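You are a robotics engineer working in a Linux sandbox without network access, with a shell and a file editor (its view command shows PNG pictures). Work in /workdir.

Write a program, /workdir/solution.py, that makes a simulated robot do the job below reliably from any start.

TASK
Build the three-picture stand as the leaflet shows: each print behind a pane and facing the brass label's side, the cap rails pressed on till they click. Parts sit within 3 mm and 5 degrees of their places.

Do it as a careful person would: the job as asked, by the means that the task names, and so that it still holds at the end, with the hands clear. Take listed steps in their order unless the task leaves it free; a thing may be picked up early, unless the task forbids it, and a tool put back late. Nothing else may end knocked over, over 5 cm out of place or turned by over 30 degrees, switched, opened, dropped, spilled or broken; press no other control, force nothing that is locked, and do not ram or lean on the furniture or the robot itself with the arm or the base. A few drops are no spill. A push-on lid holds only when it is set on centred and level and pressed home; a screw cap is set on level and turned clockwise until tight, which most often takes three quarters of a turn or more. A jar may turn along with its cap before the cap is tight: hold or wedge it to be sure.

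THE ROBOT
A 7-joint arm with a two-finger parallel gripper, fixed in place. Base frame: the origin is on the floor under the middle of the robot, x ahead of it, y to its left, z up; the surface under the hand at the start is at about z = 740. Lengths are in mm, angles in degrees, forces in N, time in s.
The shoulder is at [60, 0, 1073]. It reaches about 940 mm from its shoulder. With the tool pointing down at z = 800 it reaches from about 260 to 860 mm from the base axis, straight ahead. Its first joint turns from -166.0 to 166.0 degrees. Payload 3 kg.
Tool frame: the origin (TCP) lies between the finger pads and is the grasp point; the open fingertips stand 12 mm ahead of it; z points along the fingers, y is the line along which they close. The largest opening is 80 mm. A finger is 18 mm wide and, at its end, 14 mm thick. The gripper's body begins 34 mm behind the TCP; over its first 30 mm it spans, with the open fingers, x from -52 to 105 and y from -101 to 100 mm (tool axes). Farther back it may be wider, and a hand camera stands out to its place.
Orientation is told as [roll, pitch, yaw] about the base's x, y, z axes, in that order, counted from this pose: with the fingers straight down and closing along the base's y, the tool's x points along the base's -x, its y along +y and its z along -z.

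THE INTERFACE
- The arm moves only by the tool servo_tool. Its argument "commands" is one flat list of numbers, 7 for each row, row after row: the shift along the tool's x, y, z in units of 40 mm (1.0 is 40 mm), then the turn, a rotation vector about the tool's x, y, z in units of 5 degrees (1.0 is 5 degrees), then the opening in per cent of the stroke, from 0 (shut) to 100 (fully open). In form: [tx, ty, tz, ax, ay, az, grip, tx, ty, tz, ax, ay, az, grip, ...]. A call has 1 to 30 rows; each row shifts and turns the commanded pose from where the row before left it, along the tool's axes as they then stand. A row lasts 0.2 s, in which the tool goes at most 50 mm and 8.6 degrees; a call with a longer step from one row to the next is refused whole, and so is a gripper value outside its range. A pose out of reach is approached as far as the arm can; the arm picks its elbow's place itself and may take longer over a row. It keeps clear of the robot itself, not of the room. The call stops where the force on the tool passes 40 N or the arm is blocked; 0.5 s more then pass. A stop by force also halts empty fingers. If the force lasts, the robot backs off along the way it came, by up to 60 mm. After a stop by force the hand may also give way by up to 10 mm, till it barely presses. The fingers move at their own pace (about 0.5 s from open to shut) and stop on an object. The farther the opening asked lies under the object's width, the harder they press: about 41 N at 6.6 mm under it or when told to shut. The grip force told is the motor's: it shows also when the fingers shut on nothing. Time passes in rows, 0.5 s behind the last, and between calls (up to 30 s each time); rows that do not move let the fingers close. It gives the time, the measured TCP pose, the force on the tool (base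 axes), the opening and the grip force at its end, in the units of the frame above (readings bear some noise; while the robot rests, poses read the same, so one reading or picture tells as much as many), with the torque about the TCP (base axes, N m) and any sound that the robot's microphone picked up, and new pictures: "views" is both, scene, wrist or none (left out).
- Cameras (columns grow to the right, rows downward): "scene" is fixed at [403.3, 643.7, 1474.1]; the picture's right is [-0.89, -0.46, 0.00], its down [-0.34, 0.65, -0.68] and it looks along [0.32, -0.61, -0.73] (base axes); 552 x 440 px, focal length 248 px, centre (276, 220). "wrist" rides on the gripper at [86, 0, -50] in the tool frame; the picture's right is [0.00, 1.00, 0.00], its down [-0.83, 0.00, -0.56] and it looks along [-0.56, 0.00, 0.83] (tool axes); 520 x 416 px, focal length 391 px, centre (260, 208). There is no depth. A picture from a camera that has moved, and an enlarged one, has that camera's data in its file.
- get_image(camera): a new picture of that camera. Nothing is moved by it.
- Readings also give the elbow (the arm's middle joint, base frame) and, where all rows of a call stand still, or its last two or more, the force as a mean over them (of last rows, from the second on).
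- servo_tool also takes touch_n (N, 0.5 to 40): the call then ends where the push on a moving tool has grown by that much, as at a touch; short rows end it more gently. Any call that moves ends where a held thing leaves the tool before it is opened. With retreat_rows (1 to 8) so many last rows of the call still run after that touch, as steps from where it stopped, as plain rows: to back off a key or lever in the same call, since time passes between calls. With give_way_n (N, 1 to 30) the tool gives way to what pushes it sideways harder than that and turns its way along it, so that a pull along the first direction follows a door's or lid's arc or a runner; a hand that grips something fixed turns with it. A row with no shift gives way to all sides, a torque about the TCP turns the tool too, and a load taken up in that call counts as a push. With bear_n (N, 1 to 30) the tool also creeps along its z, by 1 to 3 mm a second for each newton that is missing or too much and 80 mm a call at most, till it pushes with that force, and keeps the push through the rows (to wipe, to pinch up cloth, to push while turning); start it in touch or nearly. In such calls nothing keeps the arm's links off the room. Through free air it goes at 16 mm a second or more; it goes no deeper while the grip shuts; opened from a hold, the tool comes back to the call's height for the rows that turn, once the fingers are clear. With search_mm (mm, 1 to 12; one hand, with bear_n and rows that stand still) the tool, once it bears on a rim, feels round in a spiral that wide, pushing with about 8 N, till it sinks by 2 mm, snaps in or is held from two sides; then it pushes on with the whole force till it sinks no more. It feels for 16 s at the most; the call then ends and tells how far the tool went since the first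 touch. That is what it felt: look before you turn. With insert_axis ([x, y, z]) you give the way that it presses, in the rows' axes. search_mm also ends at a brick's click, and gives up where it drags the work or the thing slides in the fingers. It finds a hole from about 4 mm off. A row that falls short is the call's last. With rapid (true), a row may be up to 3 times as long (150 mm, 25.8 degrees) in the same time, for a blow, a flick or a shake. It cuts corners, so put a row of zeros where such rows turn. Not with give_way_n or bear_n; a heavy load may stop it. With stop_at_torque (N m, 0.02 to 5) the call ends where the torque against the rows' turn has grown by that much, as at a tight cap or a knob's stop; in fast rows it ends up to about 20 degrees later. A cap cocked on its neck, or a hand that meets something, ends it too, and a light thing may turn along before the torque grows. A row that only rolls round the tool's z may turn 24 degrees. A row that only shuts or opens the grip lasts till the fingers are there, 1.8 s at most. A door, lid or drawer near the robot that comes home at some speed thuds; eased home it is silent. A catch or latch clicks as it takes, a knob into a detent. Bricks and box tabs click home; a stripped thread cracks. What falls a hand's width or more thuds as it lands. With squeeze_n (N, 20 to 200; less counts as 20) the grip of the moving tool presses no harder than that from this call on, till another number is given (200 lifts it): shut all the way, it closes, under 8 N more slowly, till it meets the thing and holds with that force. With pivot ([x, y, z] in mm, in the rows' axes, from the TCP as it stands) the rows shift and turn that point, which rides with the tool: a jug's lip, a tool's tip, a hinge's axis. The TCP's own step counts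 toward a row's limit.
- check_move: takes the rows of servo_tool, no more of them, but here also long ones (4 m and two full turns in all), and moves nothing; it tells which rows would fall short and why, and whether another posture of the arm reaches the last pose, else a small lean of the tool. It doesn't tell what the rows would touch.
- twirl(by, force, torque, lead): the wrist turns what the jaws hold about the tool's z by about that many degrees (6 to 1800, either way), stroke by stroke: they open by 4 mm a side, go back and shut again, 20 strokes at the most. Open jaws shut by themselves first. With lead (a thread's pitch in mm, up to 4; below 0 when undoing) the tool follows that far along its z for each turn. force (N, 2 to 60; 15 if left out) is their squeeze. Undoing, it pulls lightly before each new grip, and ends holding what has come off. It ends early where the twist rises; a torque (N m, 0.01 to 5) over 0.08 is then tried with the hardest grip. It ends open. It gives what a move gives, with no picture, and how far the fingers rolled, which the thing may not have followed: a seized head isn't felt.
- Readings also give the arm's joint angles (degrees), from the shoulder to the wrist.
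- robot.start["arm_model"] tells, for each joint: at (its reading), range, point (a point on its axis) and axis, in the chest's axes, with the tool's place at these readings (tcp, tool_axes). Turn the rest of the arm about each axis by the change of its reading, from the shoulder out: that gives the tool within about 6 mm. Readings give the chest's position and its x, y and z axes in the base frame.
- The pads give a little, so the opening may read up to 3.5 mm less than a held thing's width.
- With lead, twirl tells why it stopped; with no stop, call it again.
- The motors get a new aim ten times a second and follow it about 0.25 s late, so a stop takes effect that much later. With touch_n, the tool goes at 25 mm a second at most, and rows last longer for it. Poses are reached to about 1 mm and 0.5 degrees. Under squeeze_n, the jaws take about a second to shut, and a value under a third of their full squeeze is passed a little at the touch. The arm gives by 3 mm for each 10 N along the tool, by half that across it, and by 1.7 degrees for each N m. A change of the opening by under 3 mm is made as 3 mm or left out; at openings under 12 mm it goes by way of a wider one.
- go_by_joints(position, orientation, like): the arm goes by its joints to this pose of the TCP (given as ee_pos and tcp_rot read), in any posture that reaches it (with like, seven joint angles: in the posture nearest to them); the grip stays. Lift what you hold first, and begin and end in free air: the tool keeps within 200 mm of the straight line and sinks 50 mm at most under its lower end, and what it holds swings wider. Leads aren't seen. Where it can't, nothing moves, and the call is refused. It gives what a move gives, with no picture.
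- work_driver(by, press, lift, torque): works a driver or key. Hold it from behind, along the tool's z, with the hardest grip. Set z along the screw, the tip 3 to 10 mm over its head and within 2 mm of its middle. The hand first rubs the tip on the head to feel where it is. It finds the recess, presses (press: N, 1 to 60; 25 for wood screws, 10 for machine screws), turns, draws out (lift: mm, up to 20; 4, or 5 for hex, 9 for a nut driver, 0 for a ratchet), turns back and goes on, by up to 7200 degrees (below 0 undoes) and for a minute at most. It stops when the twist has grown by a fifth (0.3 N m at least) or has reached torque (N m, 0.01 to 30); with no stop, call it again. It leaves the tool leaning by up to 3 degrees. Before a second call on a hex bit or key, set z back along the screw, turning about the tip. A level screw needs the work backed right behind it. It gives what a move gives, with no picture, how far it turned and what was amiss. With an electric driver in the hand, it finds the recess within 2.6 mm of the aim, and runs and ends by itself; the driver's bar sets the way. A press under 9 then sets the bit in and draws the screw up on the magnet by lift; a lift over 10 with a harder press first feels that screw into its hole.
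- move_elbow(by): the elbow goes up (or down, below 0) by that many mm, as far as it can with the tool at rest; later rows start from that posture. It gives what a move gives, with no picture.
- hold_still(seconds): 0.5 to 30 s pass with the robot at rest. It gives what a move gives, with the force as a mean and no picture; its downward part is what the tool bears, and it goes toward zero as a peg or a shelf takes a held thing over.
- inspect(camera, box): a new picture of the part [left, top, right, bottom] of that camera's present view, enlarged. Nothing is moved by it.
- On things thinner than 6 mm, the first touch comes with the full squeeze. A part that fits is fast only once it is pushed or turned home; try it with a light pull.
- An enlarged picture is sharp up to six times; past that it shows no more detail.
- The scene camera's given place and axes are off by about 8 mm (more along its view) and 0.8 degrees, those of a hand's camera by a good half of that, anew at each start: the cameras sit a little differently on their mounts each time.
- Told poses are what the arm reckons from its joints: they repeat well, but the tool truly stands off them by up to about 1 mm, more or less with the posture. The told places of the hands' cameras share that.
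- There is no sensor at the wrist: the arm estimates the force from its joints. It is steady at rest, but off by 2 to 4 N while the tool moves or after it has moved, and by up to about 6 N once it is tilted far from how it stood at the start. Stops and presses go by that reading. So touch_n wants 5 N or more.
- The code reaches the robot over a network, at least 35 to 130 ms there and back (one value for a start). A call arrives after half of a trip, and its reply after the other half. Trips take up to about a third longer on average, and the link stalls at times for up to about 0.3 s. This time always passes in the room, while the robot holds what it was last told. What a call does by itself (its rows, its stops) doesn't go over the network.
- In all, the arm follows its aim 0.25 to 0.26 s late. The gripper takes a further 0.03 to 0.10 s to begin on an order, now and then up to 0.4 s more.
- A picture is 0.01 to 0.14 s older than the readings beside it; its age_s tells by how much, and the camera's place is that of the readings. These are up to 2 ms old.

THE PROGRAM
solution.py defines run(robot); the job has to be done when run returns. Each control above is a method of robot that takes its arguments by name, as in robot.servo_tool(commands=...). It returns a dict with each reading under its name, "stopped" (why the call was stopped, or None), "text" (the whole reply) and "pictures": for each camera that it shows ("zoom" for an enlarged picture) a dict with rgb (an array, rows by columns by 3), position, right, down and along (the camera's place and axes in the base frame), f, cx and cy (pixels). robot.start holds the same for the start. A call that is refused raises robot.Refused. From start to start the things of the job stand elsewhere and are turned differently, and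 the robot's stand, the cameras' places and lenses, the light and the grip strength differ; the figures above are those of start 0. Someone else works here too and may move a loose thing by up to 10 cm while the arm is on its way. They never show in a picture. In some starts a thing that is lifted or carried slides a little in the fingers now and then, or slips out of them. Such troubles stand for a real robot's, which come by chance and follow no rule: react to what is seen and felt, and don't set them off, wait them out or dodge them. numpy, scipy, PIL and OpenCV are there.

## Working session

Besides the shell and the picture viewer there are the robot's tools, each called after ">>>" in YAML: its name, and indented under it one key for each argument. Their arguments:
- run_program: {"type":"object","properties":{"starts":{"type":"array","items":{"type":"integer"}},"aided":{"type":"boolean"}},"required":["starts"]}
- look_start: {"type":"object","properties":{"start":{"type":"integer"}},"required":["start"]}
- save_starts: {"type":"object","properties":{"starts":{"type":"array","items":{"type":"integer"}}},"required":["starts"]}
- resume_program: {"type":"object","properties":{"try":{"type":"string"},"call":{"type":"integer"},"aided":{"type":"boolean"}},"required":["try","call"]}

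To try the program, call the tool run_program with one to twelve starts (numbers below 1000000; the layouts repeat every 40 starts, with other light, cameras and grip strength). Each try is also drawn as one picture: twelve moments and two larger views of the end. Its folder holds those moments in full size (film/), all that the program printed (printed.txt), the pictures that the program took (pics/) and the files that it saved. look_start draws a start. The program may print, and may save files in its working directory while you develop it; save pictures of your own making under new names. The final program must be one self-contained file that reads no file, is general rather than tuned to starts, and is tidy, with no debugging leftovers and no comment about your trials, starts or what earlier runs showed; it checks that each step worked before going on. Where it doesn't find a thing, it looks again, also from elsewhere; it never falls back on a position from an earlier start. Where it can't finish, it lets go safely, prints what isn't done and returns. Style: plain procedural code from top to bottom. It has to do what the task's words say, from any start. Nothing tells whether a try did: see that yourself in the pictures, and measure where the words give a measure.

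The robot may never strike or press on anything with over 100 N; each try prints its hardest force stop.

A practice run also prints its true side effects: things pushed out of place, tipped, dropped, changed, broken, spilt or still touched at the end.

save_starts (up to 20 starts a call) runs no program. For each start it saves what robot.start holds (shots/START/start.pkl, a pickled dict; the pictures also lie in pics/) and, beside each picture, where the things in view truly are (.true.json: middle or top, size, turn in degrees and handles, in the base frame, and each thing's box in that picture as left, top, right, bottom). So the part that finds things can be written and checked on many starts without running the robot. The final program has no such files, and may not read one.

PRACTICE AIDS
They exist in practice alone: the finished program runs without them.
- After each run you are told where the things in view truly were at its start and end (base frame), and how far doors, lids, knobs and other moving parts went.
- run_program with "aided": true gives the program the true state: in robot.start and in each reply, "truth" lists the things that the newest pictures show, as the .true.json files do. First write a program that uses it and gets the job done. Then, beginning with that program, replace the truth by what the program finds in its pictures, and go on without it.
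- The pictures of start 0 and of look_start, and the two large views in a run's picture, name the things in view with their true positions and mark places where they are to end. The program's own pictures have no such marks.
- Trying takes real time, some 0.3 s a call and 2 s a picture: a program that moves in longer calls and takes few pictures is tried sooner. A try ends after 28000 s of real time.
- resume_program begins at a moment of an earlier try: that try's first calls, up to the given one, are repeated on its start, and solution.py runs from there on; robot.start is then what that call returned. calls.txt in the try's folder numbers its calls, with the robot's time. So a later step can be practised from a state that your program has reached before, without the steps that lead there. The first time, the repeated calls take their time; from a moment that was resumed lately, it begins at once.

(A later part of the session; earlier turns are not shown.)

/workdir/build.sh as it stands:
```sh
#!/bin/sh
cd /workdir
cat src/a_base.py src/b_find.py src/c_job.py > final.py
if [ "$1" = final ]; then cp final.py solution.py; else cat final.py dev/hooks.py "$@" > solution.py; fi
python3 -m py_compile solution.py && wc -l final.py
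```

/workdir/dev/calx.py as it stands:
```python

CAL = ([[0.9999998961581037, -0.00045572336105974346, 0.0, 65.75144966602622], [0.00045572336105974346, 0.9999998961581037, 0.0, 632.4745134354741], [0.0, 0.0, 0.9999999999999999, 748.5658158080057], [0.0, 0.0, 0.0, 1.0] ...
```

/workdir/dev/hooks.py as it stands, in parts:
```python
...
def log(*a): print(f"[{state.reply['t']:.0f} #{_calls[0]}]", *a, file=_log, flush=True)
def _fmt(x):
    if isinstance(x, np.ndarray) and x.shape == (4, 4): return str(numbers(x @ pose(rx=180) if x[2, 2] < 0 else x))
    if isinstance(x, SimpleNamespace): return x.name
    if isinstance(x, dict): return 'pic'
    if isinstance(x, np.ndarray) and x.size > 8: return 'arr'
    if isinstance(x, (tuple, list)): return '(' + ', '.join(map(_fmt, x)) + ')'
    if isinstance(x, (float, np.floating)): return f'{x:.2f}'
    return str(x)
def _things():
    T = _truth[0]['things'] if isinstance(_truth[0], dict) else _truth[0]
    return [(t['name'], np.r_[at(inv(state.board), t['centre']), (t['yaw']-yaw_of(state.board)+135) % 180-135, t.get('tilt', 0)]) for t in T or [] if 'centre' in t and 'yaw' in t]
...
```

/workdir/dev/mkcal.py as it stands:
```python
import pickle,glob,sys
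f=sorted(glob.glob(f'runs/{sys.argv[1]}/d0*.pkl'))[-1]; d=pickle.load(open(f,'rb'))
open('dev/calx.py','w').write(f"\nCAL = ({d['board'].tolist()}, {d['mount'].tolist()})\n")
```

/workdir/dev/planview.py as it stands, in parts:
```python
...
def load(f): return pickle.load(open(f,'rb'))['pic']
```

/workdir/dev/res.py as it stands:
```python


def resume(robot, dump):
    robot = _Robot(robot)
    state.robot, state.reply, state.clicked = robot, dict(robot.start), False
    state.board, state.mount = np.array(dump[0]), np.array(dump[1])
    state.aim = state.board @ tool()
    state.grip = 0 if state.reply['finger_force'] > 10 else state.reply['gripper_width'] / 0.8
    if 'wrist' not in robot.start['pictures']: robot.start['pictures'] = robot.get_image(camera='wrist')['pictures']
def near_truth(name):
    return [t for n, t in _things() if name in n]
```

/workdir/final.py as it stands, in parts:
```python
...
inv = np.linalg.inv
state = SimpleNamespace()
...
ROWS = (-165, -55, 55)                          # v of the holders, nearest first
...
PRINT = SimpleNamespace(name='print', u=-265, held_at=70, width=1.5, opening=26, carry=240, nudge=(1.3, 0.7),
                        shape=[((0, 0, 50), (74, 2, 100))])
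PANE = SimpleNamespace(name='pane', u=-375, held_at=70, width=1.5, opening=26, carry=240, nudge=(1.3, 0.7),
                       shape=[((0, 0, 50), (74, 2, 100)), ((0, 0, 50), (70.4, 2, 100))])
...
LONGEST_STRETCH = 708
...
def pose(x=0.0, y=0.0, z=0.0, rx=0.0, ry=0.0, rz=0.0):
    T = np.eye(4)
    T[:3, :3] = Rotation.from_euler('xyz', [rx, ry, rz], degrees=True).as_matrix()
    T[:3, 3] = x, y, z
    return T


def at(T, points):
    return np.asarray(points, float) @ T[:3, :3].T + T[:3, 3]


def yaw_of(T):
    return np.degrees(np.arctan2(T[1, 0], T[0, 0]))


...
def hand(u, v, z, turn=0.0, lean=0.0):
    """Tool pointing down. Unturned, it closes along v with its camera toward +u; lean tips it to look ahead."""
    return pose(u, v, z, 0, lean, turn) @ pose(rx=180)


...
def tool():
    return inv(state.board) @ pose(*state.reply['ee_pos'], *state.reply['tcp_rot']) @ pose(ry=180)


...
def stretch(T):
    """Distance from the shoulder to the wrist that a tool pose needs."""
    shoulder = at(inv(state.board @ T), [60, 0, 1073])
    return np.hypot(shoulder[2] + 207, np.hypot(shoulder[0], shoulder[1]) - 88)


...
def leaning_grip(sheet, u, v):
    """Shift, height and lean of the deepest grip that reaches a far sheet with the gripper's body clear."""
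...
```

```bash
cd /workdir; grep -l "left the tool" runs/*/log.txt runs/*/printed.txt 2>/dev/null; echo; grep -h -B1 -A1 "left the tool" runs/*/log.txt | cut -c1-200 | head -60; ls runs | wc -l; ls runs/*/log.txt | wc -l
```

```text
runs/015_start1/log.txt
runs/016_start1/log.txt
runs/024_start41/log.txt
runs/024_start7/log.txt
runs/032_start19/log.txt
runs/033_start29/log.txt
runs/052_start125/log.txt
runs/024_start41/printed.txt
runs/024_start7/printed.txt
runs/032_start19/printed.txt
runs/033_start29/printed.txt
runs/052_start125/printed.txt

[17]    !! ["stopped in row 13: the force on the tool changed by as much as was asked; the commanded pose now lies on the row's line, as far along as the tool got"]
[24]    !! ['stopped in row 4: the held thing left the tool; the commanded pose is now the measured one']
[29] 1 17.6 17.6 0.0 0.0 None stopped in row 4: the held thing left the tool; the commanded pose is now the measured one None [ 16.95  -0.71 -50.2 ] 0
--
[112]    !! ["stopped in row 10: the force on the tool changed by as much as was asked; the commanded pose now lies on the row's line, as far along as the tool got"]
[120]    !! ['stopped in row 3: the held thing left the tool; the commanded pose is now the measured one']
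[121] frame 1 117.8 [17.6, 17.6, 0.0] [  10.73    0.   -113.  ] 0
[121]   at [ 273.25 -165.54   59.  ] [ 302.52 -165.54  213.  ]
[128]    !! ['stopped in row 3: the held thing left the tool; the commanded pose is now the measured one']
[129] frame 2 126.5 [17.6, 0.0] [  9.95  -0.49 -24.9 ] 1
--
[255 #169]    take sheet [-375.7 -165.    90.    -0.     0.     0. ] -> True tool [-375.6 -165.3  114.3    0.1    0.2    0.1] F [-0.6 -0.5  0. ] w 1.5
[255 #170]       !! ['stopped in row 5: the held thing left the tool; the commanded pose is now the measured one']
[257 #170]    seat sheet [-102.    -2.2  150.    -0.     0.     0. ] 66 -> False 
--
[220 #146]    take sheet [-264.7 -165.    90.    -0.     0.     0. ] -> True tool [-264.4 -165.2  115.5    0.3    0.     0.1] F [-2.3 -1.3  2. ] w 1.6
[220 #147]       !! ['heard: thud', 'stopped in row 12: the held thing left the tool; the commanded pose is now the measured on']
[223 #147]    seat sheet [102.    2.2 123.   -0.    0.    0. ] 93 -> False 
--
[266 #172]    take sheet [-375.  -55.   70.   -0.    0.    0.] -> True tool [-374.6  -55.1   95.1    0.1    0.     0.1] F [ 0.1  0.8 -1.8] w 1.5
[266 #173]       !! ['stopped in row 4: the held thing left the tool; the commanded pose is now the measured one']
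[268 #173]    seat sheet [  0.   -2.2 151.   -0.    0.    0. ] 45.00 -> False 
--
[70 #53]    take frame [225.6 -55.   90.   -0.    0.  -90. ] -> True tool [226.  -55.4 114.8  -0.1  -0.1 -90. ] F [-0.1 -1.3 -1.4] w 12.7
[70 #54]       !! ['stopped in row 3: the held thing left the tool; the commanded pose is now the measured one']
[71 #54]    seat frame [-39.5   0.  106.   -0.    0.  -90. ] 14 -> False 
--
[388 #253]    take pane [-375.4 -165.    70.    -0.     0.     0. ] -> True tool [-375.4 -165.7   94.7    0.1    0.2   -0. ] F [-0.3 -0.8 -1.3] w 1.5
[388 #254]       !! ['heard: thud', 'stopped in row 12: the held thing left the tool; the commanded pose is now the measured on']
[391 #254]    seat pane [102.   -2.2 151.   -0.    0.    0. ] 45.00 -> False 
161
122
```

```bash
cd /workdir; for f in runs/0[3-5]*/log.txt; do awk -v f=$f '/   seat /{ if (last!="" && (lv>3.5 || lv<-4.5) && $0 ~ /True/) print f, $4, lv; last="" } /   lower /{last=$0; for(i=1;i<=NF;i++) if($i=="->") lv=$(i+1)}' $f; done | awk '{printf "%s %s %s; ", substr($1,6,12), $2, $3} END{print ""}'
```

```text
031_start11/ sheet -4.55; 031_start11/ sheet -4.75; 031_start41/ sheet -4.87; 032_start23/ frame 8.61; 032_start23/ sheet 11.21; 033_start32/ frame 3.72; 033_start32/ sheet 17.92; 033_start34/ frame 13.00; 033_start46/ sheet 5.61; 033_start56/ sheet 8.78; 040_start80/ frame 6.50; 040_start81/ pillar -4.56; 052_start125 print 24.76; 052_start125 print 24.36; 
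```

View /workdir/runs/051_start125/film.png

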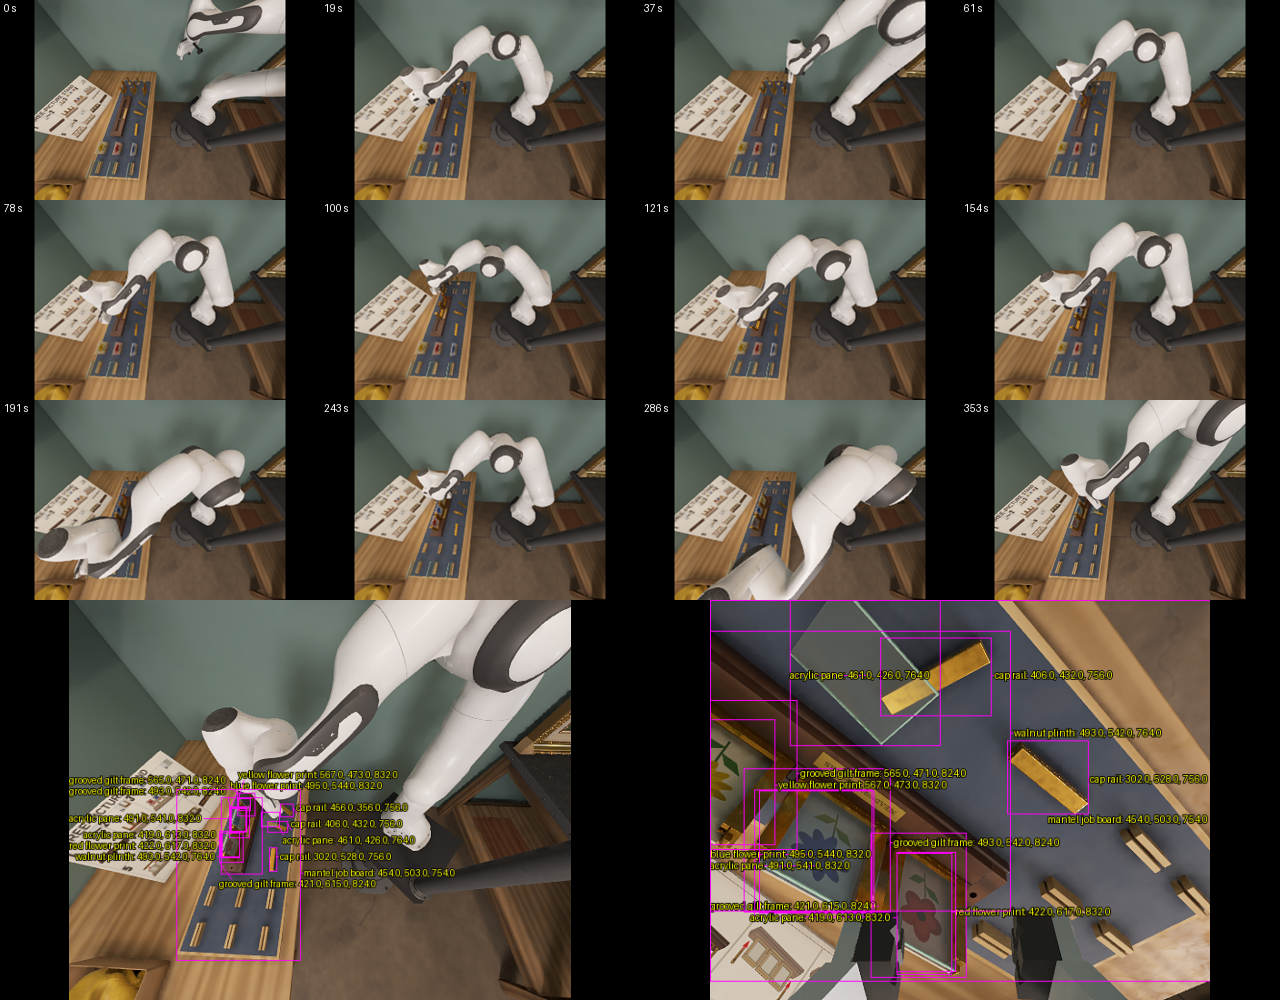

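View /workdir/runs/051_start122/film.png

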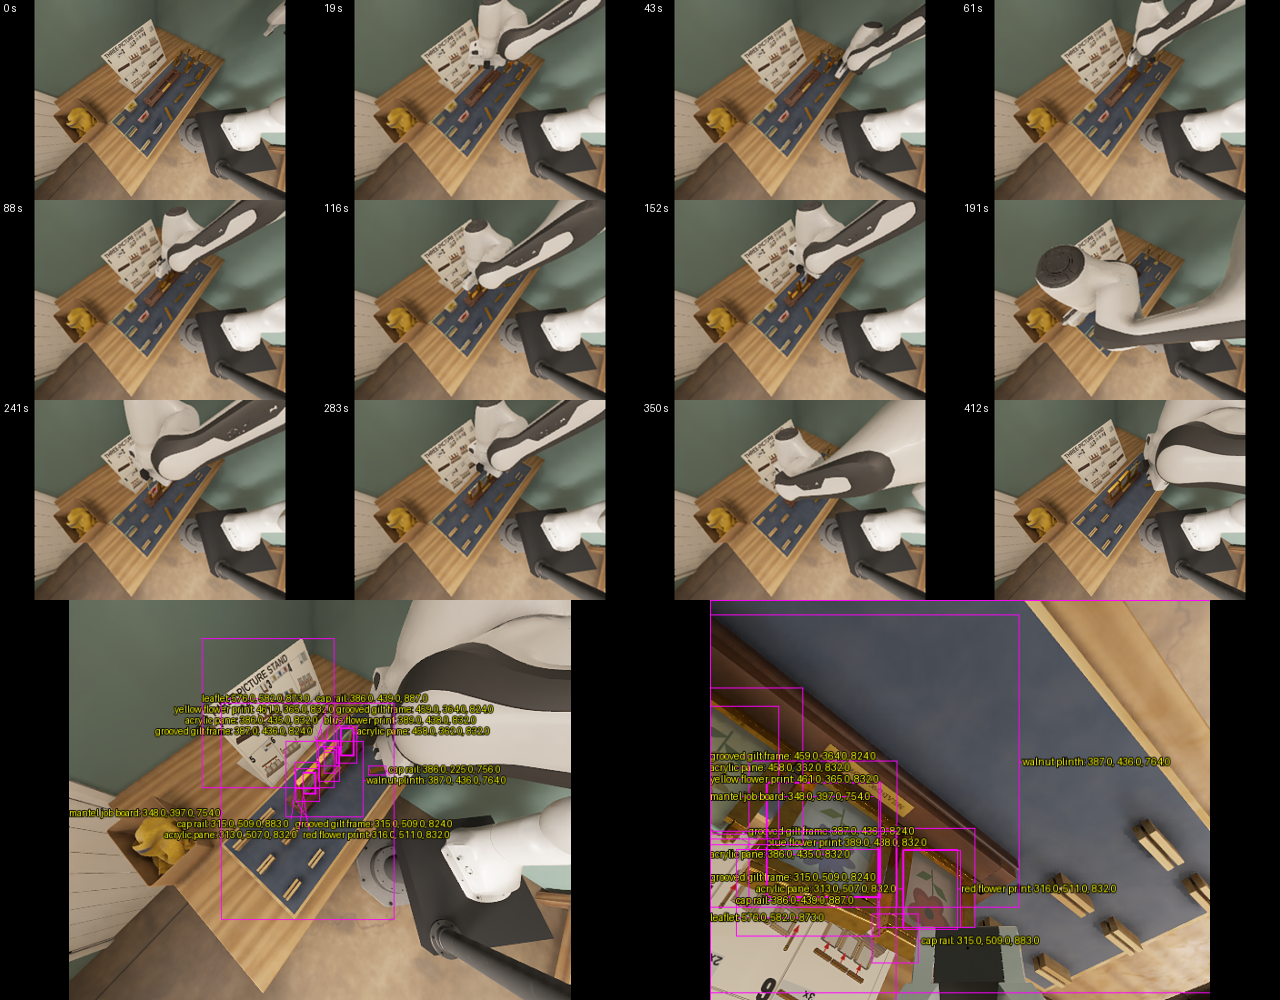

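```bash
cd /workdir; cat runs/051_start122/printed.txt; head -5 runs/051_start122/calls.txt; awk '{d=$2-p; p=$2; printf "%s:%.1f%s ", $1, d, ($4=="servo_tool"?"":"("$4")")}' runs/051_start122/calls.txt | fold -w 200 | tail -6; echo; echo; awk '{d=$2-p; p=$2; printf "%s:%.1f%s ", $1, d, ($4=="servo_tool"?"":"("$4")")}' runs/051_start125/calls.txt | fold -w 200 | tail -6; echo; grep -n "frame -\?[0-9]*$\|close_frame" runs/052_start122/log.txt; tail -32 runs/052_start122/log.txt | cut -c1-200 | head -22
```

```text
Stopped: the cap rail did not click. Not done: cap rails, pillars.
1 0.0 s get_image
2 4.5 s servo_tool
3 5.4 s servo_tool
4 5.5 s get_image
5 6.7 s servo_tool
135:1.2 136:3.6 137:0.9 138:0.8 139:6.5 140:1.0 141:1.6 142:1.0 143:0.7 144:1.2 145:2.4 146:0.7 147:0.9(move_elbow) 148:3.9 149:0.9 150:0.1(inspect) 151:3.8 152:0.8 153:2.3 154:1.2 155:1.2 156:3.3 157
:0.9 158:4.6 159:1.2 160:0.9 161:0.8 162:1.2 163:2.3 164:0.8 165:1.1(move_elbow) 166:3.4 167:0.9 168:0.1(inspect) 169:4.0 170:0.8 171:0.8 172:0.7 173:0.8 174:2.4 175:1.1 176:1.3 177:3.6 178:1.0 179:4.
5 180:1.2 181:1.0 182:0.7 183:1.2 184:2.3 185:0.8 186:0.9(move_elbow) 187:3.3 188:1.0 189:0.1(inspect) 190:3.9 191:2.4 192:0.8 193:1.2 194:1.1 195:4.2 196:0.9 197:0.8 198:0.8 199:4.5 200:1.2 201:1.0 2
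02:0.7 203:1.2 204:2.6 205:0.7 206:0.9(move_elbow) 207:2.2 208:0.9 209:0.1(get_image) 210:5.7 211:0.9 212:0.1(get_image) 213:0.8 214:0.8 215:0.8 216:2.5 217:1.2 218:1.2 219:4.5 220:1.0 221:0.8 222:2.9
 223:2.3 224:1.2 225:0.9 226:0.8 227:1.4 228:3.0 229:0.7 230:1.1(move_elbow) 231:2.3 232:1.0 233:0.1(get_image) 234:2.9 235:0.9 236:0.1(get_image) 237:0.8 238:0.8 239:2.4 240:1.1 241:1.4 242:2.8 243:0
.9 244:0.8 245:2.8 246:1.2 247:1.9 248:1.0 249:1.4 250:2.3 251:1.6 252:1.0 253:0.7 254:1.2 255:3.5 256:0.8 257:1.1 258:1.0 259:3.7 260:0.9 261:1.4 262:0.9 263:3.2 264:0.7 265:2.3 

0:1.0 91:0.0(inspect) 92:3.8 93:0.8 94:2.6 95:1.1 96:1.2 97:3.1 98:1.0 99:6.5 100:1.0 101:1.2 102:0.9 103:0.8 104:1.1 105:2.4 106:0.7 107:1.2(move_elbow) 108:3.4 109:1.0 110:0.0(inspect) 111:3.8 112:2
.6 113:1.1 114:1.2 115:2.7 116:0.9 117:6.6 118:1.0 119:1.1 120:1.0 121:0.8 122:1.1 123:2.4 124:0.7 125:0.9(move_elbow) 126:3.4 127:1.1 128:0.1(inspect) 129:3.8 130:0.7 131:2.6 132:1.2 133:1.1 134:1.1 
135:1.9 136:1.0 137:0.9 138:2.7 139:1.2 140:1.1 141:1.0 142:2.1 143:1.2 144:1.0 145:0.8(move_elbow) 146:3.4 147:0.9 148:0.1(inspect) 149:3.6 150:2.6 151:0.7 152:0.8 153:1.2 154:1.1 155:3.7 156:0.9 157
:6.6 158:1.3 159:1.1 160:1.0 161:0.7 162:1.2 163:2.4 164:0.7 165:0.9(move_elbow) 166:3.7 167:1.0 168:0.0(inspect) 169:3.9 170:2.5 171:1.2 172:1.1 173:3.2 174:0.9 175:4.6 176:1.2 177:0.9 178:0.8 179:1.
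1 180:2.4 181:0.8 182:0.8(move_elbow) 183:3.5 184:1.0 185:0.0(inspect) 186:3.9 187:2.5 188:1.2 189:1.9 190:4.3 191:1.0 192:0.7 193:4.6 194:1.1 195:1.1 196:0.8 197:1.1 198:2.4 199:0.9 200:0.9(move_elbo
w) 201:4.1 202:1.0 203:0.0(inspect) 204:4.2 205:0.8 206:2.6 207:0.8 208:1.9 209:1.2 210:0.9 211:1.9 212:1.0 213:3.2 214:6.5 215:3.3 216:1.2 217:0.9 218:2.2 
80:[322 #204] >> close_frame -102
97:[359 #227]    close_frame -102 -> None 
98:[359 #227] >> close_frame 0
110:[392 #250]    close_frame 0 -> None 
111:[392 #250] >> close_frame 102
124:[427 #275]    close_frame 102 -> None 
[392 #250]    check_height cap rail 0 141 -> None 
[392 #250]    close_frame 0 -> None 
[392 #250] >> close_frame 102
[397 #254]    match_edges [ 153.1 -150.8    0.     0.     0.   -30. ] -> ([ 149.8 -150.6    0.     0.     0.   -32.8], 0.57) d023 truth cap rail [ 150.6 -150.7    6.2  -33.1    0. ]
[397 #254]    match_edges [-75.5  62.    0.    0.    0.  -50. ] -> ([-76.9  51.9   0.    0.    0.  -55.1], 0.27) d023 truth red flower print [-100.8    2.5   82.2   -0.1    0. ]
[397 #254]    match_edges [-112.   80.    0.    0.    0.    0.] -> ([-105.8   87.9    0.     0.     0.     2.4], 0.13) d023 truth red flower print [-100.8    2.5   82.2   -0.1    0. ]
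[397 #254]    match_edges [-151.6  101.4    0.     0.     0.   -55. ] -> ([-156.4   93.3    0.     0.     0.   -55.1], 0.23) d023 truth red flower print [-100.8    2.5   82.2   -0.1    0. ]
[401 #257]    match_edges [ 149.8 -150.6    0.     0.     0.   -32.8] -> ([ 150.1 -150.4    0.     0.     0.   -33.4], 0.53) d024 truth cap rail [ 150.6 -150.7    6.2  -33.1    0. ]
[410 #265]    take cap rail [ 150.1 -150.4   14.    -0.     0.   -33.4] -> True tool [ 150.  -149.9   39.1   -0.     0.2  -33.1] F [-0.7  1.4 -1.5] w 17.3
[417 #268]    lower [102.   0. 140.  -0.   0.   0.] 38 -> 2.91 tool [101.6   0.6 142.9   0.1  -0.1   0.3] F [0.7 0.4 1.9] w 17.3
[417 #268]    seat cap rail [102.   0. 140.  -0.   0.   0.] 8 -> True 
[417 #269]       !! ['heard: snap']
[422 #271]    press_cap 102 -> None tool [101.1  -0.4 185.6   0.2  -0.1   0.3] F [0.8 1.2 1. ] w 32.2
[426 #274]    feel_down [102.    0.  147.5  -0.    0.   -0. ] 12 -> 5.91 tool [101.4   0.8 153.4   0.2  -0.1   0.3] F [ 0.2 -0.4  4.2] w 0.0
[427 #275]    check_height cap rail 102 141 -> None 
[427 #275]    close_frame 102 -> None 
[427 #275] >> stand_pillar -75 -170
[433 #279]    match_edges [375. -75.   0.   0.   0.   0.] -> ([375.4 -72.7   0.    0.    0.   -3.6], 0.65) d025 truth brass pillar [377.1 -76.1  60.2  -0.1   0. ]
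[442 #283]    take pillar [375.4 -75.   90.5  -0.    0.    0. ] -> True tool [374.9 -74.9 114.9   0.1   0.2   0.2] F [-0.4  1.2 -0.8] w 11.4
[451 #287]    lower [-170.    0.  112.   -0.    0.    0.] 38.50 -> -3.19 tool [-170.4    0.   108.8    0.1    0.3    0.2] F [-0.5  0.2  0.3] w 11.4
[451 #287]    seat pillar [-170.    0.  112.   -0.    0.    0.] 8.50 -> True 
[460 #293]    feel_down [-170.     0.   145.5   -0.     0.    -0. ] 12 -> 5.91 tool [-170.2    0.9  151.4    0.4    0.4    0.3] F [-0.3  1.1  1.2] w 0.0
```

```bash
cd /workdir; python3 dev/mkcal.py 052_start122; cp dev/calx.py dev/cal122.py; python3 dev/mkcal.py 052_start125; cp dev/calx.py dev/cal125.py
cat > dev/y.py <<'EOF'

def run(robot):
    print(robot.start['text'][:900])
    resume(robot, CAL); _tag[0] = 'x'
    print('tool', _fmt(tool()))
    for cam in ('scene', 'wrist'):
        r = state.robot.get_image(camera=cam)
        for n, t in _things():
            if WHAT in n: print(cam, n, t)
EOF
echo "WHAT='cap'" >> dev/cal122.py; echo "WHAT='pane'" >> dev/cal125.py
./build.sh dev/res.py dev/cal122.py dev/y.py
```

```text
805 final.py
```

>>> resume_program:
  try: "051_start122"
  call: 245
  aided: true

```text
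start 122: the program ran to its end; ended at 381 s after 3 calls; force stops 0; side effects: trio cap1 is still touched; picture: runs/053_start122/film.png
truly, at the start (base frame, mm): grooved gilt frame middle [613.0, 288.0, 808.0], turned -45.0 degrees; red flower print middle [161.0, 586.0, 799.0], turned -45.0 degrees; acrylic pane middle [161.0, 741.0, 799.0], turned -45.0 degrees; grooved gilt frame middle [535.0, 210.0, 808.0], turned -45.0 degrees; blue flower print middle [84.0, 508.0, 799.0], turned -45.0 degrees; acrylic pane middle [84.0, 664.0, 799.0], turned -45.0 degrees; grooved gilt frame middle [457.0, 132.0, 808.0], turned -45.0 degrees; yellow flower print middle [239.0, 664.0, 799.0], turned -45.0 degrees; acrylic pane middle [6.0, 586.0, 799.0], turned -45.0 degrees; brass pillar middle [670.0, 189.0, 810.0], turned -45.0 degrees; brass pillar middle [599.0, 118.0, 810.0], turned -45.0 degrees; cap rail middle [176.0, 428.0, 756.0], turned -161.0 degrees; cap rail middle [284.0, 334.0, 756.0], turned -48.0 degrees; cap rail middle [386.0, 225.0, 756.0], turned 102.0 degrees
truly, at the end (base frame, mm): grooved gilt frame middle [315.0, 509.0, 824.0], turned -45.0 degrees; red flower print middle [316.0, 511.0, 832.0], turned -45.0 degrees; acrylic pane middle [458.0, 362.0, 832.0], turned -45.0 degrees; grooved gilt frame middle [387.0, 436.0, 824.0], turned -45.0 degrees; blue flower print middle [389.0, 438.0, 832.0], turned -45.0 degrees; acrylic pane middle [386.0, 435.0, 832.0], turned -45.0 degrees; grooved gilt frame middle [459.0, 364.0, 824.0], turned -45.0 degrees; yellow flower print middle [461.0, 365.0, 832.0], turned -45.0 degrees; acrylic pane middle [313.0, 507.0, 832.0], turned -45.0 degrees; cap rail middle [315.0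, 509.0, 883.0], turned -45.0 degrees; cap rail middle [386.0, 438.0, 890.0], turned -45.0 degrees; cap rail middle [386.0, 225.0, 756.0], turned 102.0 degrees; walnut plinth middle [387.0, 436.0, 764.0], turned -45.0 degrees; mantel job board middle [348.0, 397.0, 754.0], turned -45.0 degrees; leaflet middle [576.0, 582.0, 873.0], turned -42.0 degrees
t: 380.3
ee_pos: [385.9, 437.4, 894.8]
tcp_rot: [-0.1, -0.1, 135.1]
wrist_force: [1.6, 0.8, 0.0]
moment: [-0.06, 0.22, 0.05]
gripper_width: 17.4
finger_force: 30.8
joint angles: [-72.6, -25.2, 125.8, 126.7, 31.1, 42.2, -103.2]
elbow: [71.1, 190.0, 1338.0]
joints allow a turn about the tool's z of: [240.0, -120.0]
chest position: [-0.0, -0.1, 1072.7]
chest axes: [[1.0, 0.0, 0.0001], [0.0, 1.0, 0.0001], [-0.0001, -0.0001, 1.0]]
stopped in row 11: the force on the tool changed by as much as was asked; the commanded pose now lies on the row's line, as far along as the tool got
tool [  0.6  -0.3 145.    0.1   0.1   0. ]
scene cap rail [-100.1    0.3  133.2   -0.1    0. ]
scene cap rail [  0.3   0.2 140.2  -0.1   4. ]
scene cap rail [ 150.6 -150.7    6.2  -33.1    0. ]
wrist cap rail [-100.1    0.3  133.2   -0.1    0. ]
wrist cap rail [  0.3   0.2 140.2  -0.1   4. ]
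wrist cap rail [ 150.6 -150.7    6.2  -33.1    0. ]
```

```bash
cd /workdir; python3 - <<'EOF'
import glob,re
rows=[]
for f in sorted(glob.glob('runs/0[3-5]*/log.txt')):
    L=open(f).read().split('\n'); 
    i=0
    for i,l in enumerate(L):
        if 'take cap' in l and '-> True' in l:
            t0=None; lows=[]; snap=None; pc=None; seatn=None
            for m in L[i+1:i+45]:
                if '   lower ' in m: lows.append(float(re.search(r'-> (\S+)',m).group(1)))
                if '   seat ' in m: seatn=int(re.search(r'#(\d+)',m).group(1))
                if 'snap' in m and snap is None: snap=int(re.search(r'#(\d+)',m).group(1))
                if 'press_cap' in m: break
            rows.append((f[5:17],lows,None if snap is None or seatn is None else snap-seatn))
import numpy as np
print(len(rows))
one=[r[1][0] for r in rows if len(r[1])==1 and r[2]==1]
print(len(one), np.percentile(one,[0,5,25,50,75,95,100]))
print(np.histogram(one,bins=np.arange(-1,4.6,.5)))
for r in rows:
    if not(len(r[1])==1 and r[2]==1): print(r)
EOF
```

```text
184
159 [-0.77  -0.212  0.355  0.74   1.075  2.401  3.   ]
(array([ 3, 13, 31, 64, 24, 11,  8,  4,  1,  0,  0]), array([-1. , -0.5,  0. ,  0.5,  1. ,  1.5,  2. ,  2.5,  3. ,  3.5,  4. ,
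        4.5]))
('033_start32/', [5.62, 7.62, 0.92], 1)
('033_start56/', [7.58, 8.48, 1.58], 1)
('035_start26/', [], None)
('035_start26/', [], None)
('036_start26/', [], None)
('036_start26/', [], None)
('036_start26/', [], None)
('036_start26/', [], None)
('036_start26/', [], None)
('036_start26/', [], None)
('036_start26/', [], None)
('036_start26/', [], None)
('037_start26/', [], None)
('038_start26/', [], None)
('039_start26/', [], None)
('039_start26/', [], None)
('039_start26/', [], None)
('039_start26/', [], None)
('039_start26/', [], None)
('039_start26/', [], None)
('039_start26/', [], None)
('039_start26/', [], None)
('039_start26/', [], None)
('039_start26/', [], None)
('048_start101', [4.97, 8.17, 1.37], 1)
```

```bash
cd /workdir; ./build.sh dev/res.py dev/cal125.py dev/y.py
```

```text
805 final.py
```

>>> resume_program:
  try: "051_start125"
  call: 211
  aided: true

```text
start 125: the program ran to its end; ended at 335 s after 3 calls; force stops 0; side effects: trio pane0 is still touched; picture: runs/054_start125/film.png
truly, at the start (base frame, mm): grooved gilt frame middle [719.0, 394.0, 808.0], turned -45.0 degrees; red flower print middle [268.0, 692.0, 799.0], turned -45.0 degrees; acrylic pane middle [268.0, 847.0, 799.0], turned -45.0 degrees; grooved gilt frame middle [641.0, 316.0, 808.0], turned -45.0 degrees; blue flower print middle [190.0, 614.0, 799.0], turned -45.0 degrees; acrylic pane middle [190.0, 770.0, 799.0], turned -45.0 degrees; grooved gilt frame middle [564.0, 238.0, 808.0], turned -45.0 degrees; yellow flower print middle [345.0, 770.0, 799.0], turned -45.0 degrees; acrylic pane middle [112.0, 692.0, 799.0], turned -45.0 degrees; brass pillar middle [776.0, 295.0, 810.0], turned -45.0 degrees; brass pillar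 middle [705.0, 224.0, 810.0], turned -45.0 degrees; cap rail middle [302.0, 528.0, 756.0], turned -41.0 degrees; cap rail middle [406.0, 433.0, 756.0], turned -153.0 degrees; cap rail middle [456.0, 356.0, 756.0], turned -171.0 degrees
truly, at the end (base frame, mm): grooved gilt frame middle [421.0, 615.0, 824.0], turned -45.0 degrees; red flower print middle [422.0, 617.0, 832.0], turned -45.0 degrees; acrylic pane middle [128.0, 671.0, 850.0], turned -45.0 degrees; grooved gilt frame middle [493.0, 542.0, 824.0], turned -45.0 degrees; blue flower print middle [495.0, 544.0, 832.0], turned -44.0 degrees; acrylic pane middle [491.0, 541.0, 832.0], turned -44.0 degrees; grooved gilt frame middle [565.0, 471.0, 824.0], turned -45.0 degrees; yellow flower print middle [567.0, 473.0, 832.0], turned -45.0 degrees; acrylic pane middle [419.0, 613.0, 832.0], turned -45.0 degrees; brass pillar middle [776.0, 295.0, 810.0], turned -45.0 degrees; brass pillar middle [705.0, 224.0, 810.0], turned -45.0 degrees; cap rail middle [406.0, 433.0, 756.0], turned -153.0 degrees; mantel job board middle [454.0, 503.0, 754.0], turned -45.0 degrees; walnut plinth middle [493.0, 542.0, 764.0], turned -45.0 degrees
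t: 335.1
ee_pos: [128.8, 670.2, 918.5]
tcp_rot: [-0.3, -55.1, 135.2]
wrist_force: [0.1, -1.0, -2.0]
moment: [0.28, 0.19, -0.21]
gripper_width: 1.1
finger_force: 41.3
joint angles: [17.2, 58.7, 66.9, 118.5, 5.6, 10.1, -81.7]
elbow: [310.9, 157.2, 1210.0]
joints allow a turn about the tool's z of: [240.0, -180.0]
chest position: [0.1, -0.1, 1072.9]
chest axes: [[1.0, 0.0, 0.0], [0.0, 1.0, 0.0], [0.0, 0.0, 1.0]]
tool [-347.9 -166.6  169.4    0.3   55.1    0.2]
scene acrylic pane [-349.1 -166.6  100.9   -0.    32. ]
scene acrylic pane [-0.4 -2.  82.9  1.   0. ]
scene acrylic pane [-102.2   -2.    82.9   -0.     0. ]
wrist acrylic pane [-349.1 -166.6  100.9   -0.    32. ]
wrist acrylic pane [-0.4 -2.  82.9  1.   0. ]
wrist acrylic pane [-102.2   -2.    82.9   -0.     0. ]
```

```bash
cd /workdir; cat lay2.py | head -40; ls shots | wc -l; ls shots/0 shots/0/pics; cat > dev/grips.py <<'EOF'
import sys, json, glob
sys.path.insert(0,'/workdir')
import numpy as np
exec(open('/workdir/final.py').read())
np.set_printoptions(suppress=True, precision=0, linewidth=200)
def boards():
    out={}
    for s in range(40):
        fs=glob.glob(f'/workdir/shots/{s}/**/*scene*.true.json', recursive=True)
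        if not fs: continue
        T=json.load(open(fs[0])); T=T['things'] if isinstance(T,dict) else T
        p=[t for t in T if 'plinth' in t['name']]
        if not p: continue
        p=p[0]; c=p['centre']; yaw=p['yaw']
        B=pose(c[0],c[1],749,rz=yaw)
        if at(inv(B),[0,0,0])[1]>0: B=B@pose(rz=180)
        out[s]=B
    return out
if __name__=='__main__':
  for s,B in boards().items():
    state.board=B
    line=f'{s:2d} {B[0,3]:5.0f} {B[1,3]:5.0f} {yaw_of(B):5.0f} '
    for sheet in (PRINT,PANE):
        for v in ROWS:
            st=stretch(hand(sheet.u,v,130))
            if st>LONGEST_STRETCH-3:
                sh,z,le=leaning_grip(sheet,sheet.u,v)
                line+=f'| {sheet.name} {v}: {st:.0f}/{stretch(hand(sheet.u,v,70)):.0f} -> sh{sh} z{z:.0f} l{le} st{stretch(hand(sheet.u+sh,v,z,0,le)):.0f} '
    print(line)
EOF
python3 dev/grips.py
```

```text
import json, pickle, numpy as np
for s in range(40):
    T=json.load(open(f'shots/{s}/pics/000_scene.true.json'))['things']
    d=pickle.load(open(f'shots/{s}/start.pkl','rb'))
    m=d['arm_model']
    sh=np.array(d['chest position'])+np.array(d['chest axes']).T@m['point'][0]
    b=[t for t in T if 'frame' in t['name']]
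    c=np.mean([t['centre'] for t in b],0); yaw=b[0]['yaw']
    a=np.radians(yaw); R=np.array([[np.cos(a),np.sin(a)],[-np.sin(a),np.cos(a)]])
    c[:2]-=R.T@[265,0]
    S=R@(sh[:2]-c[:2])
    f=lambda u,v: round(np.hypot(u-S[0],v-S[1]))
    print(s,sh.round(),'sh(uv)',S.round(),'pane',f(-375,111),f(-375,1),'print',f(-265,111),'frame',f(265,110),'pillar',f(375,80),'hole',f(-168,55),f(168,55),'near',f(S[0],-90))
40
shots/0:
pics
start.pkl

shots/0/pics:
000_scene.json
000_scene.png
000_scene.true.json
000_wrist.json
000_wrist.png
000_wrist.true.json
 0   682    85   -90 | pane 55: 731/732 -> sh27 z71 l10 st699 
 2   387   436   -45 
 3   351   472   -45 
 4   493   401   -45 
 5   493   542   -45 | print 55: 731/733 -> sh27 z71 l15 st704 | pane 55: 783/784 -> sh27 z92 l55 st713 
 6   115   582     0 
 8   422   542   -45 | print 55: 710/711 -> sh27 z71 l10 st683 | pane 55: 769/770 -> sh27 z71 l30 st708 
 9   422   542   -45 | print 55: 710/711 -> sh27 z71 l10 st683 | pane 55: 769/770 -> sh27 z71 l30 st708 
11   387   507   -45 | pane 55: 729/731 -> sh27 z71 l10 st695 
12   458   436   -45 
13   493   472   -45 | pane 55: 715/717 -> sh27 z71 l10 st688 
14   422   472   -45 
15   422   472   -45 
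16   582    85   -90 
19   387   436   -45 
20   422   542   -45 | print 55: 710/711 -> sh27 z71 l10 st683 | pane 55: 769/770 -> sh27 z71 l30 st708 
21   422   472   -45 
22   387   507   -45 | pane 55: 729/731 -> sh27 z71 l10 st695 
24   493   542   -45 | print 55: 731/733 -> sh27 z71 l15 st704 | pane 55: 783/784 -> sh27 z92 l55 st713 
30   493   472   -45 | pane 55: 715/717 -> sh27 z71 l10 st688 
33   422   542   -45 | print 55: 710/711 -> sh27 z71 l10 st683 | pane 55: 769/770 -> sh27 z71 l30 st708 
36   387   507   -45 | pane 55: 729/731 -> sh27 z71 l10 st695 
38   351   472   -45 
```

```bash
cd /workdir; cat > dev/grips2.py <<'EOF'
exec(open('/workdir/dev/grips.py').read().split("if __name__")[0])
import pickle
seen=set(); n=0; cnt={}
for s in range(40):
    T=json.load(open(f'/workdir/shots/{s}/pics/000_scene.true.json'))['things']
    b=[t for t in T if 'frame' in t['name']]
    if len(b)<3: print(s,'?'); continue
    c=np.mean([t['centre'] for t in b],0); yaw=b[0]['yaw']
    B=pose(c[0],c[1],749,rz=yaw)@pose(-265,55)
    key=tuple(np.round(B[:2,3]/10).astype(int))+(round(yaw),)
    cnt.setdefault(key,[B,[]])[1].append(s)
for key,(B,ss) in cnt.items():
    state.board=B
    for sheet in (PRINT,PANE):
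        for v in ROWS:
            u=sheet.u
            st=stretch(hand(u,v,130))
            if st>LONGEST_STRETCH-3:
                line=f'{key} {ss} {sheet.name} {v} {st:.0f}: '
                for shift in (0,9,18,27):
                    g=[]
                    for lean in np.arange(2.5,60,2.5):
                        sin,cos=np.sin(np.radians(lean)),np.cos(np.radians(lean))
                        z=max(71,100-(31-(37-shift)*sin)/cos,25.5+105*sin-34*cos)
                        g.append((max(stretch(hand(u+shift,v,z,0,lean)),708),z,lean))
                    g=[x for x in g if x[1]<93]
                    a=min(g); line+=f' sh{shift}: st{a[0]:.0f} z{a[1]:.0f} l{a[2]:.0f} |'
                print(line)
EOF
python3 dev/grips2.py
```

```text
(np.int64(68), np.int64(8), -90) [0] pane 55 731:  sh0: st708 z78 l15 | sh9: st708 z74 l12 | sh18: st708 z72 l10 | sh27: st708 z71 l5 |
(np.int64(49), np.int64(54), -45) [1, 5, 23, 24, 35] print 55 732:  sh0: st708 z80 l20 | sh9: st708 z76 l18 | sh18: st708 z73 l15 | sh27: st708 z71 l12 |
(np.int64(49), np.int64(54), -45) [1, 5, 23, 24, 35] pane 55 783:  sh0: st729 z92 l42 | sh9: st720 z92 l55 | sh18: st717 z92 l55 | sh27: st713 z92 l55 |
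(np.int64(42), np.int64(54), -45) [7, 8, 9, 20, 27, 31, 32, 33] print 55 710:  sh0: st708 z71 l2 | sh9: st708 z71 l2 | sh18: st708 z71 l2 | sh27: st708 z71 l2 |
(np.int64(42), np.int64(54), -45) [7, 8, 9, 20, 27, 31, 32, 33] pane 55 769:  sh0: st708 z92 l42 | sh9: st708 z83 l40 | sh18: st708 z75 l42 | sh27: st708 z71 l32 |
(np.int64(39), np.int64(51), -45) [10, 11, 22, 26, 29, 36] pane 55 729:  sh0: st708 z76 l12 | sh9: st708 z73 l10 | sh18: st708 z71 l8 | sh27: st708 z71 l5 |
(np.int64(49), np.int64(47), -45) [13, 30] pane 55 715:  sh0: st708 z72 l5 | sh9: st708 z71 l2 | sh18: st708 z71 l2 | sh27: st708 z71 l2 |
(np.int64(46), np.int64(51), -45) [28, 34, 37] pane 55 741:  sh0: st708 z82 l22 | sh9: st708 z77 l20 | sh18: st708 z73 l15 | sh27: st708 z71 l12 |
```

```bash
cd /workdir; for r in 032_start19 033_start29 024_start7 024_start41; do echo == $r; grep -A8 "left the tool" runs/$r/log.txt | cut -c1-190; head -3 runs/$r/printed.txt | cut -c1-150; done; cat runs/051_start126/printed.txt; awk '{d=$2-p; p=$2; printf "%s:%.1f%s ", $1, d, ($4=="servo_tool"?"":"("substr($4,1,4)")")}' runs/051_start126/calls.txt | fold -w 220
```

```text
== 032_start19
[266 #173]       !! ['stopped in row 4: the held thing left the tool; the commanded pose is now the measured one']
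[268 #173]    seat sheet [  0.   -2.2 151.   -0.    0.    0. ] 45.00 -> False 
[272 #176]    match_edges [-375.  -55.    0.    0.    0.    0.] -> ([-378.8  -54.     0.     0.     0.     0.1], 0.57) d018 truth acrylic pane [-379.3  -54.1   49.7   -0.1    0. ]
[282 #182]    take sheet [-378.8  -55.    70.    -0.     0.     0. ] -> True tool [-378.5  -55.1   94.5   -0.    -0.1    0.1] F [-0.3  0.7 -1.3] w 1.5
[291 #185]    lower [  0.   -2.2 151.   -0.    0.    0. ] 75.00 -> -3.46 tool [  0.2  -2.2 147.5   0.1   0.    0.1] F [ 0.6  0.9 -1. ] w 1.5
[291 #185]    seat sheet [  0.   -2.2 151.   -0.    0.    0. ] 45.00 -> True 
[298 #190]    feel_down [  0.   0. 147.  -0.   0.  -0.] 12 -> 0.14 tool [  0.    0.5 147.1   0.1   0.    0.1] F [-0.2  2.5  0.2] w 0.0
[299 #191]    check_height sheet 0 133 -> None 
[299 #191]    slide_in_sheet -375 -55 0 -> None 
The stand is built.
t268 sheet ['stopped in row 4: the held thing left the tool; the commande']
t268 sheet seat False
== 033_start29
[70 #54]       !! ['stopped in row 3: the held thing left the tool; the commanded pose is now the measured one']
[71 #54]    seat frame [-39.5   0.  106.   -0.    0.  -90. ] 14 -> False 
[74 #57]    match_edges [265. -55.   0.   0.   0.   0.] -> ([263.5 -55.7   0.    0.    0.    0.4], 0.45) d012 truth grooved gilt frame [263.4 -55.1  58.8  -0.    0. ]
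[81 #61]    take frame [224. -55.  90.  -0.   0. -90.] -> True tool [224.  -55.5 114.4  -0.1  -0.1 -89.9] F [-1.5 -1.2 -1.7] w 12.7
[88 #64]    lower [-39.5   0.  106.   -0.    0.  -90. ] 44 -> -0.72 tool [-39.4   0.5 105.3  -0.   -0.1 -89.9] F [ 0.9 -2.1  4.3] w 12.7
[88 #64]    seat frame [-39.5   0.  106.   -0.    0.  -90. ] 14 -> True 
[96 #69]    feel_down [ 39.5   0.  140.5  -0.    0.  -90. ] 12 -> 5.48 tool [ 39.8   1.6 146.   -0.    0.2 -89.9] F [-0.9 -1.6  0.9] w 0.0
[97 #70]    check_height frame 39.50 134 -> None 
[97 #70]    stand_frame -55 0 -> None 
The stand is built.
t71 frame ['stopped in row 3: the held thing left the tool; the commande']
   LOST at [225.3 -55.  205.9  -0.    0.2 -89.8]
== 024_start7
[220 #147]       !! ['heard: thud', 'stopped in row 12: the held thing left the tool; the commanded pose is now the measured on']
[223 #147]    seat sheet [102.    2.2 123.   -0.    0.    0. ] 93 -> False 
[228 #150]    match_edges [-265. -165.    0.    0.    0.    0.] -> ([-245.9 -164.7    0.     0.     0.    -3.6], 0.19) d017 truth cap rail [-136.6 -149.9    6.6  -51.1    0. ]
[230 #153]    match_edges [-265. -165.    0.    0.    0.    0.] -> ([-294.6 -170.     0.     0.     0.    -1.3], 0.17) d018 truth acrylic pane [-374.2 -162.4   49.6   -0.1    2. ]
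[234 #156]    match_edges [-265. -165.    0.    0.    0.    0.] -> ([-237.3 -159.2    0.     0.     0.     0.1], 0.07) d019 truth cap rail [-136.6 -149.9    6.6  -51.1    0. ]
Stopped: no sheet was found in its holder. Not done: prints, panes, cap rails, pillars.
t223 sheet ['heard: thud', 'stopped in row 12: the held thing left the tool; the command']
t223 sheet seat False
== 024_start41
[255 #170]       !! ['stopped in row 5: the held thing left the tool; the commanded pose is now the measured one']
[257 #170]    seat sheet [-102.    -2.2  150.    -0.     0.     0. ] 66 -> False 
[261 #173]    match_edges [-375. -165.    0.    0.    0.    0.] -> ([-367.5 -162.5    0.     0.     0.     0.3], 0.20) d018 truth acrylic pane [-375.1  -53.3   50.    -0.     2. ]
[264 #176]    match_edges [-375. -165.    0.    0.    0.    0.] -> ([-368.3 -161.8    0.     0.     0.     0.5], 0.21) d019 truth acrylic pane [-375.1  -53.3   50.    -0.     2. ]
[267 #179]    match_edges [-375. -165.    0.    0.    0.    0.] -> ([-389.1 -170.4    0.     0.     0.    -0.3], 0.19) d020 truth acrylic pane [-375.1  -53.3   50.    -0.     2. ]
Stopped: no sheet was found in its holder. Not done: panes, cap rails, pillars.
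t257 sheet ['stopped in row 5: the held thing left the tool; the commande']
t257 sheet seat False
The stand is built.
1:0.1(get_) 2:4.6 3:1.0 4:0.0(get_) 5:0.8 6:1.0 7:0.0(get_) 8:2.6 9:0.9 10:0.1(get_) 11:2.6 12:0.9 13:0.1(get_) 14:4.2 15:0.9 16:0.1(get_) 17:1.9 18:1.0 19:0.0(get_) 20:1.4 21:1.0 22:0.0(get_) 23:1.8 24:1.0 25:0.0(get_) 
26:1.8 27:0.9 28:0.1(get_) 29:1.4(move) 30:3.3 31:1.0 32:0.1(insp) 33:1.8 34:0.8 35:2.3 36:0.8 37:0.7 38:0.8 39:1.2 40:1.1 41:3.2 42:0.9 43:3.3 44:1.1 45:1.0 46:1.3 47:1.2 48:2.7 49:0.8 50:0.9(move) 51:1.9 52:1.0 53:0.0(
insp) 54:2.0 55:0.8 56:2.3 57:0.8 58:0.8 59:0.7 60:1.2 61:1.1 62:3.4 63:0.9 64:3.3 65:1.2 66:0.9 67:1.4 68:1.1 69:3.1 70:0.8 71:0.9(move) 72:2.1 73:1.0 74:0.0(insp) 75:2.0 76:0.8 77:2.3 78:1.2 79:1.2 80:4.0 81:0.9 82:3.2
 83:1.2 84:1.0 85:1.3 86:1.2 87:3.1 88:0.7 89:0.9(move) 90:4.6 91:1.0 92:0.0(insp) 93:3.8 94:2.4 95:0.8 96:0.7 97:1.4 98:1.1 99:3.2 100:1.0 101:6.5 102:1.3 103:1.2 104:0.9 105:0.8 106:1.2 107:2.3 108:0.8 109:2.0(move) 11
0:3.8 111:0.9 112:0.1(insp) 113:3.8 114:2.4 115:0.7 116:0.8 117:1.1 118:1.2 119:2.6 120:0.9 121:0.8 122:6.5 123:1.0 124:1.2 125:0.9 126:0.8 127:1.1 128:2.4 129:0.9 130:0.8(move) 131:3.4 132:0.9 133:0.1(insp) 134:3.8 135:
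0.8 136:2.3 137:1.2 138:1.1 139:3.6 140:1.0 141:0.7 142:6.6 143:1.3 144:1.1 145:1.0 146:0.7 147:1.2 148:2.3 149:0.8 150:0.9(move) 151:5.5 152:1.0 153:0.2(insp) 154:3.8 155:1.0 156:0.7 157:2.4 158:1.1 159:1.2 160:3.3 161:
1.0 162:0.7 163:0.8 164:2.2 165:0.9 166:2.3 167:1.0 168:1.2 169:1.0 170:0.8 171:0.7 172:0.8 173:1.2 174:0.9 175:1.2 176:1.0 177:1.1 178:1.0 179:1.2 180:1.0 181:1.2 182:1.0 183:1.2 184:1.0 185:1.3 186:0.9 187:1.3 188:0.9 
189:1.2 190:1.0 191:1.2 192:1.0 193:1.2 194:1.0 195:1.6 196:0.9 197:1.3 198:1.0 199:1.3 200:1.0 201:1.3 202:1.0 203:1.2 204:0.9 205:1.3 206:1.0 207:1.4 208:0.9 209:1.3 210:1.0 211:1.2 212:1.0 213:1.3 214:1.0 215:1.4 216:
3.3 217:1.0 218:0.7 219:0.8 220:0.7 221:0.8 222:3.2 223:1.1 224:1.0 225:3.5 226:1.0 227:0.0(get_) 228:0.8 229:1.0 230:0.0(get_) 231:2.6 232:1.0 233:0.0(get_) 234:2.6 235:0.9 236:0.1(get_) 237:4.2 238:0.9 239:0.1(get_) 24
0:1.9 241:1.0 242:0.1(get_) 243:1.3 244:1.0 245:0.0(get_) 246:1.8 247:0.9 248:0.1(get_) 249:1.8 250:0.9 251:0.1(get_) 252:2.9(move) 253:5.2 254:1.0 255:0.0(insp) 256:3.7 257:0.7 258:0.8 259:0.7 260:2.6 261:1.1 262:1.2 26
3:3.4 264:0.9 265:0.8 266:0.7 267:4.6 268:1.2 269:0.9 270:0.8 271:1.1 272:2.4 273:0.7 274:2.4(move) 275:3.8 276:0.9 277:0.1(insp) 278:3.8 279:0.8 280:0.7 281:0.8 282:2.5 283:1.2 284:1.2 285:3.5 286:1.0 287:0.7 288:4.6 28
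9:1.1 290:1.0 291:0.8 292:1.1 293:2.4 294:0.7 295:1.5(move) 296:3.4 297:0.9 298:0.1(insp) 299:3.8 300:0.8 301:0.7 302:0.8 303:0.7 304:2.6 305:0.8 306:0.7 307:1.2 308:1.1 309:4.3 310:1.0 311:0.7 312:4.6 313:1.2 314:0.9 31
5:0.8 316:1.1 317:2.4 318:0.8 319:1.3(move) 320:2.1 321:1.0 322:0.1(get_) 323:3.5 324:0.9 325:0.1(get_) 326:0.8 327:0.8 328:2.5 329:1.2 330:1.1 331:2.4 332:0.9 333:0.8 334:0.7 335:0.8 336:0.8 337:3.0 338:2.6 339:1.7 340:
0.9 341:0.8 342:1.1 343:3.1 344:0.8 345:0.8(move) 346:2.4 347:0.9 348:0.1(get_) 349:3.1 350:0.9 351:0.1(get_) 352:0.8 353:2.6 354:1.2 355:1.1 356:2.4 357:0.9 358:0.8 359:3.1 360:2.6 361:1.7 362:0.9 363:0.8 364:1.1 365:3.
1 366:0.8 367:0.8(move) 368:2.4 369:1.0 370:0.0(get_) 371:3.1 372:1.0 373:0.0(get_) 374:0.9 375:0.7 376:0.8 377:0.7 378:2.6 379:1.2 380:1.1 381:2.4 382:0.9 383:0.8 384:0.8 385:3.0 386:2.5 387:1.9 388:1.0 389:0.7 390:1.2 
391:3.0 392:0.9 393:0.9(move) 394:3.4 395:0.9 396:0.1(insp) 397:3.7 398:2.6 399:1.1 400:1.2 401:4.8 402:0.9 403:0.8 404:0.8 405:2.8 406:1.1 407:1.2 408:0.9 409:1.2 410:1.2 411:2.7 412:0.8 413:2.1 414:2.2 415:1.1 416:2.4 
417:1.2 418:0.7 419:1.1(move) 420:4.2 421:0.9 422:0.1(insp) 423:3.4 424:0.8 425:2.5 426:1.2 427:1.2 428:3.1 429:1.0 430:2.7 431:1.2 432:1.2 433:0.9 434:1.2 435:1.1 436:3.2 437:0.9 438:2.1 439:2.2 440:1.1 441:2.4 442:1.2 
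443:0.7 444:3.0 
```

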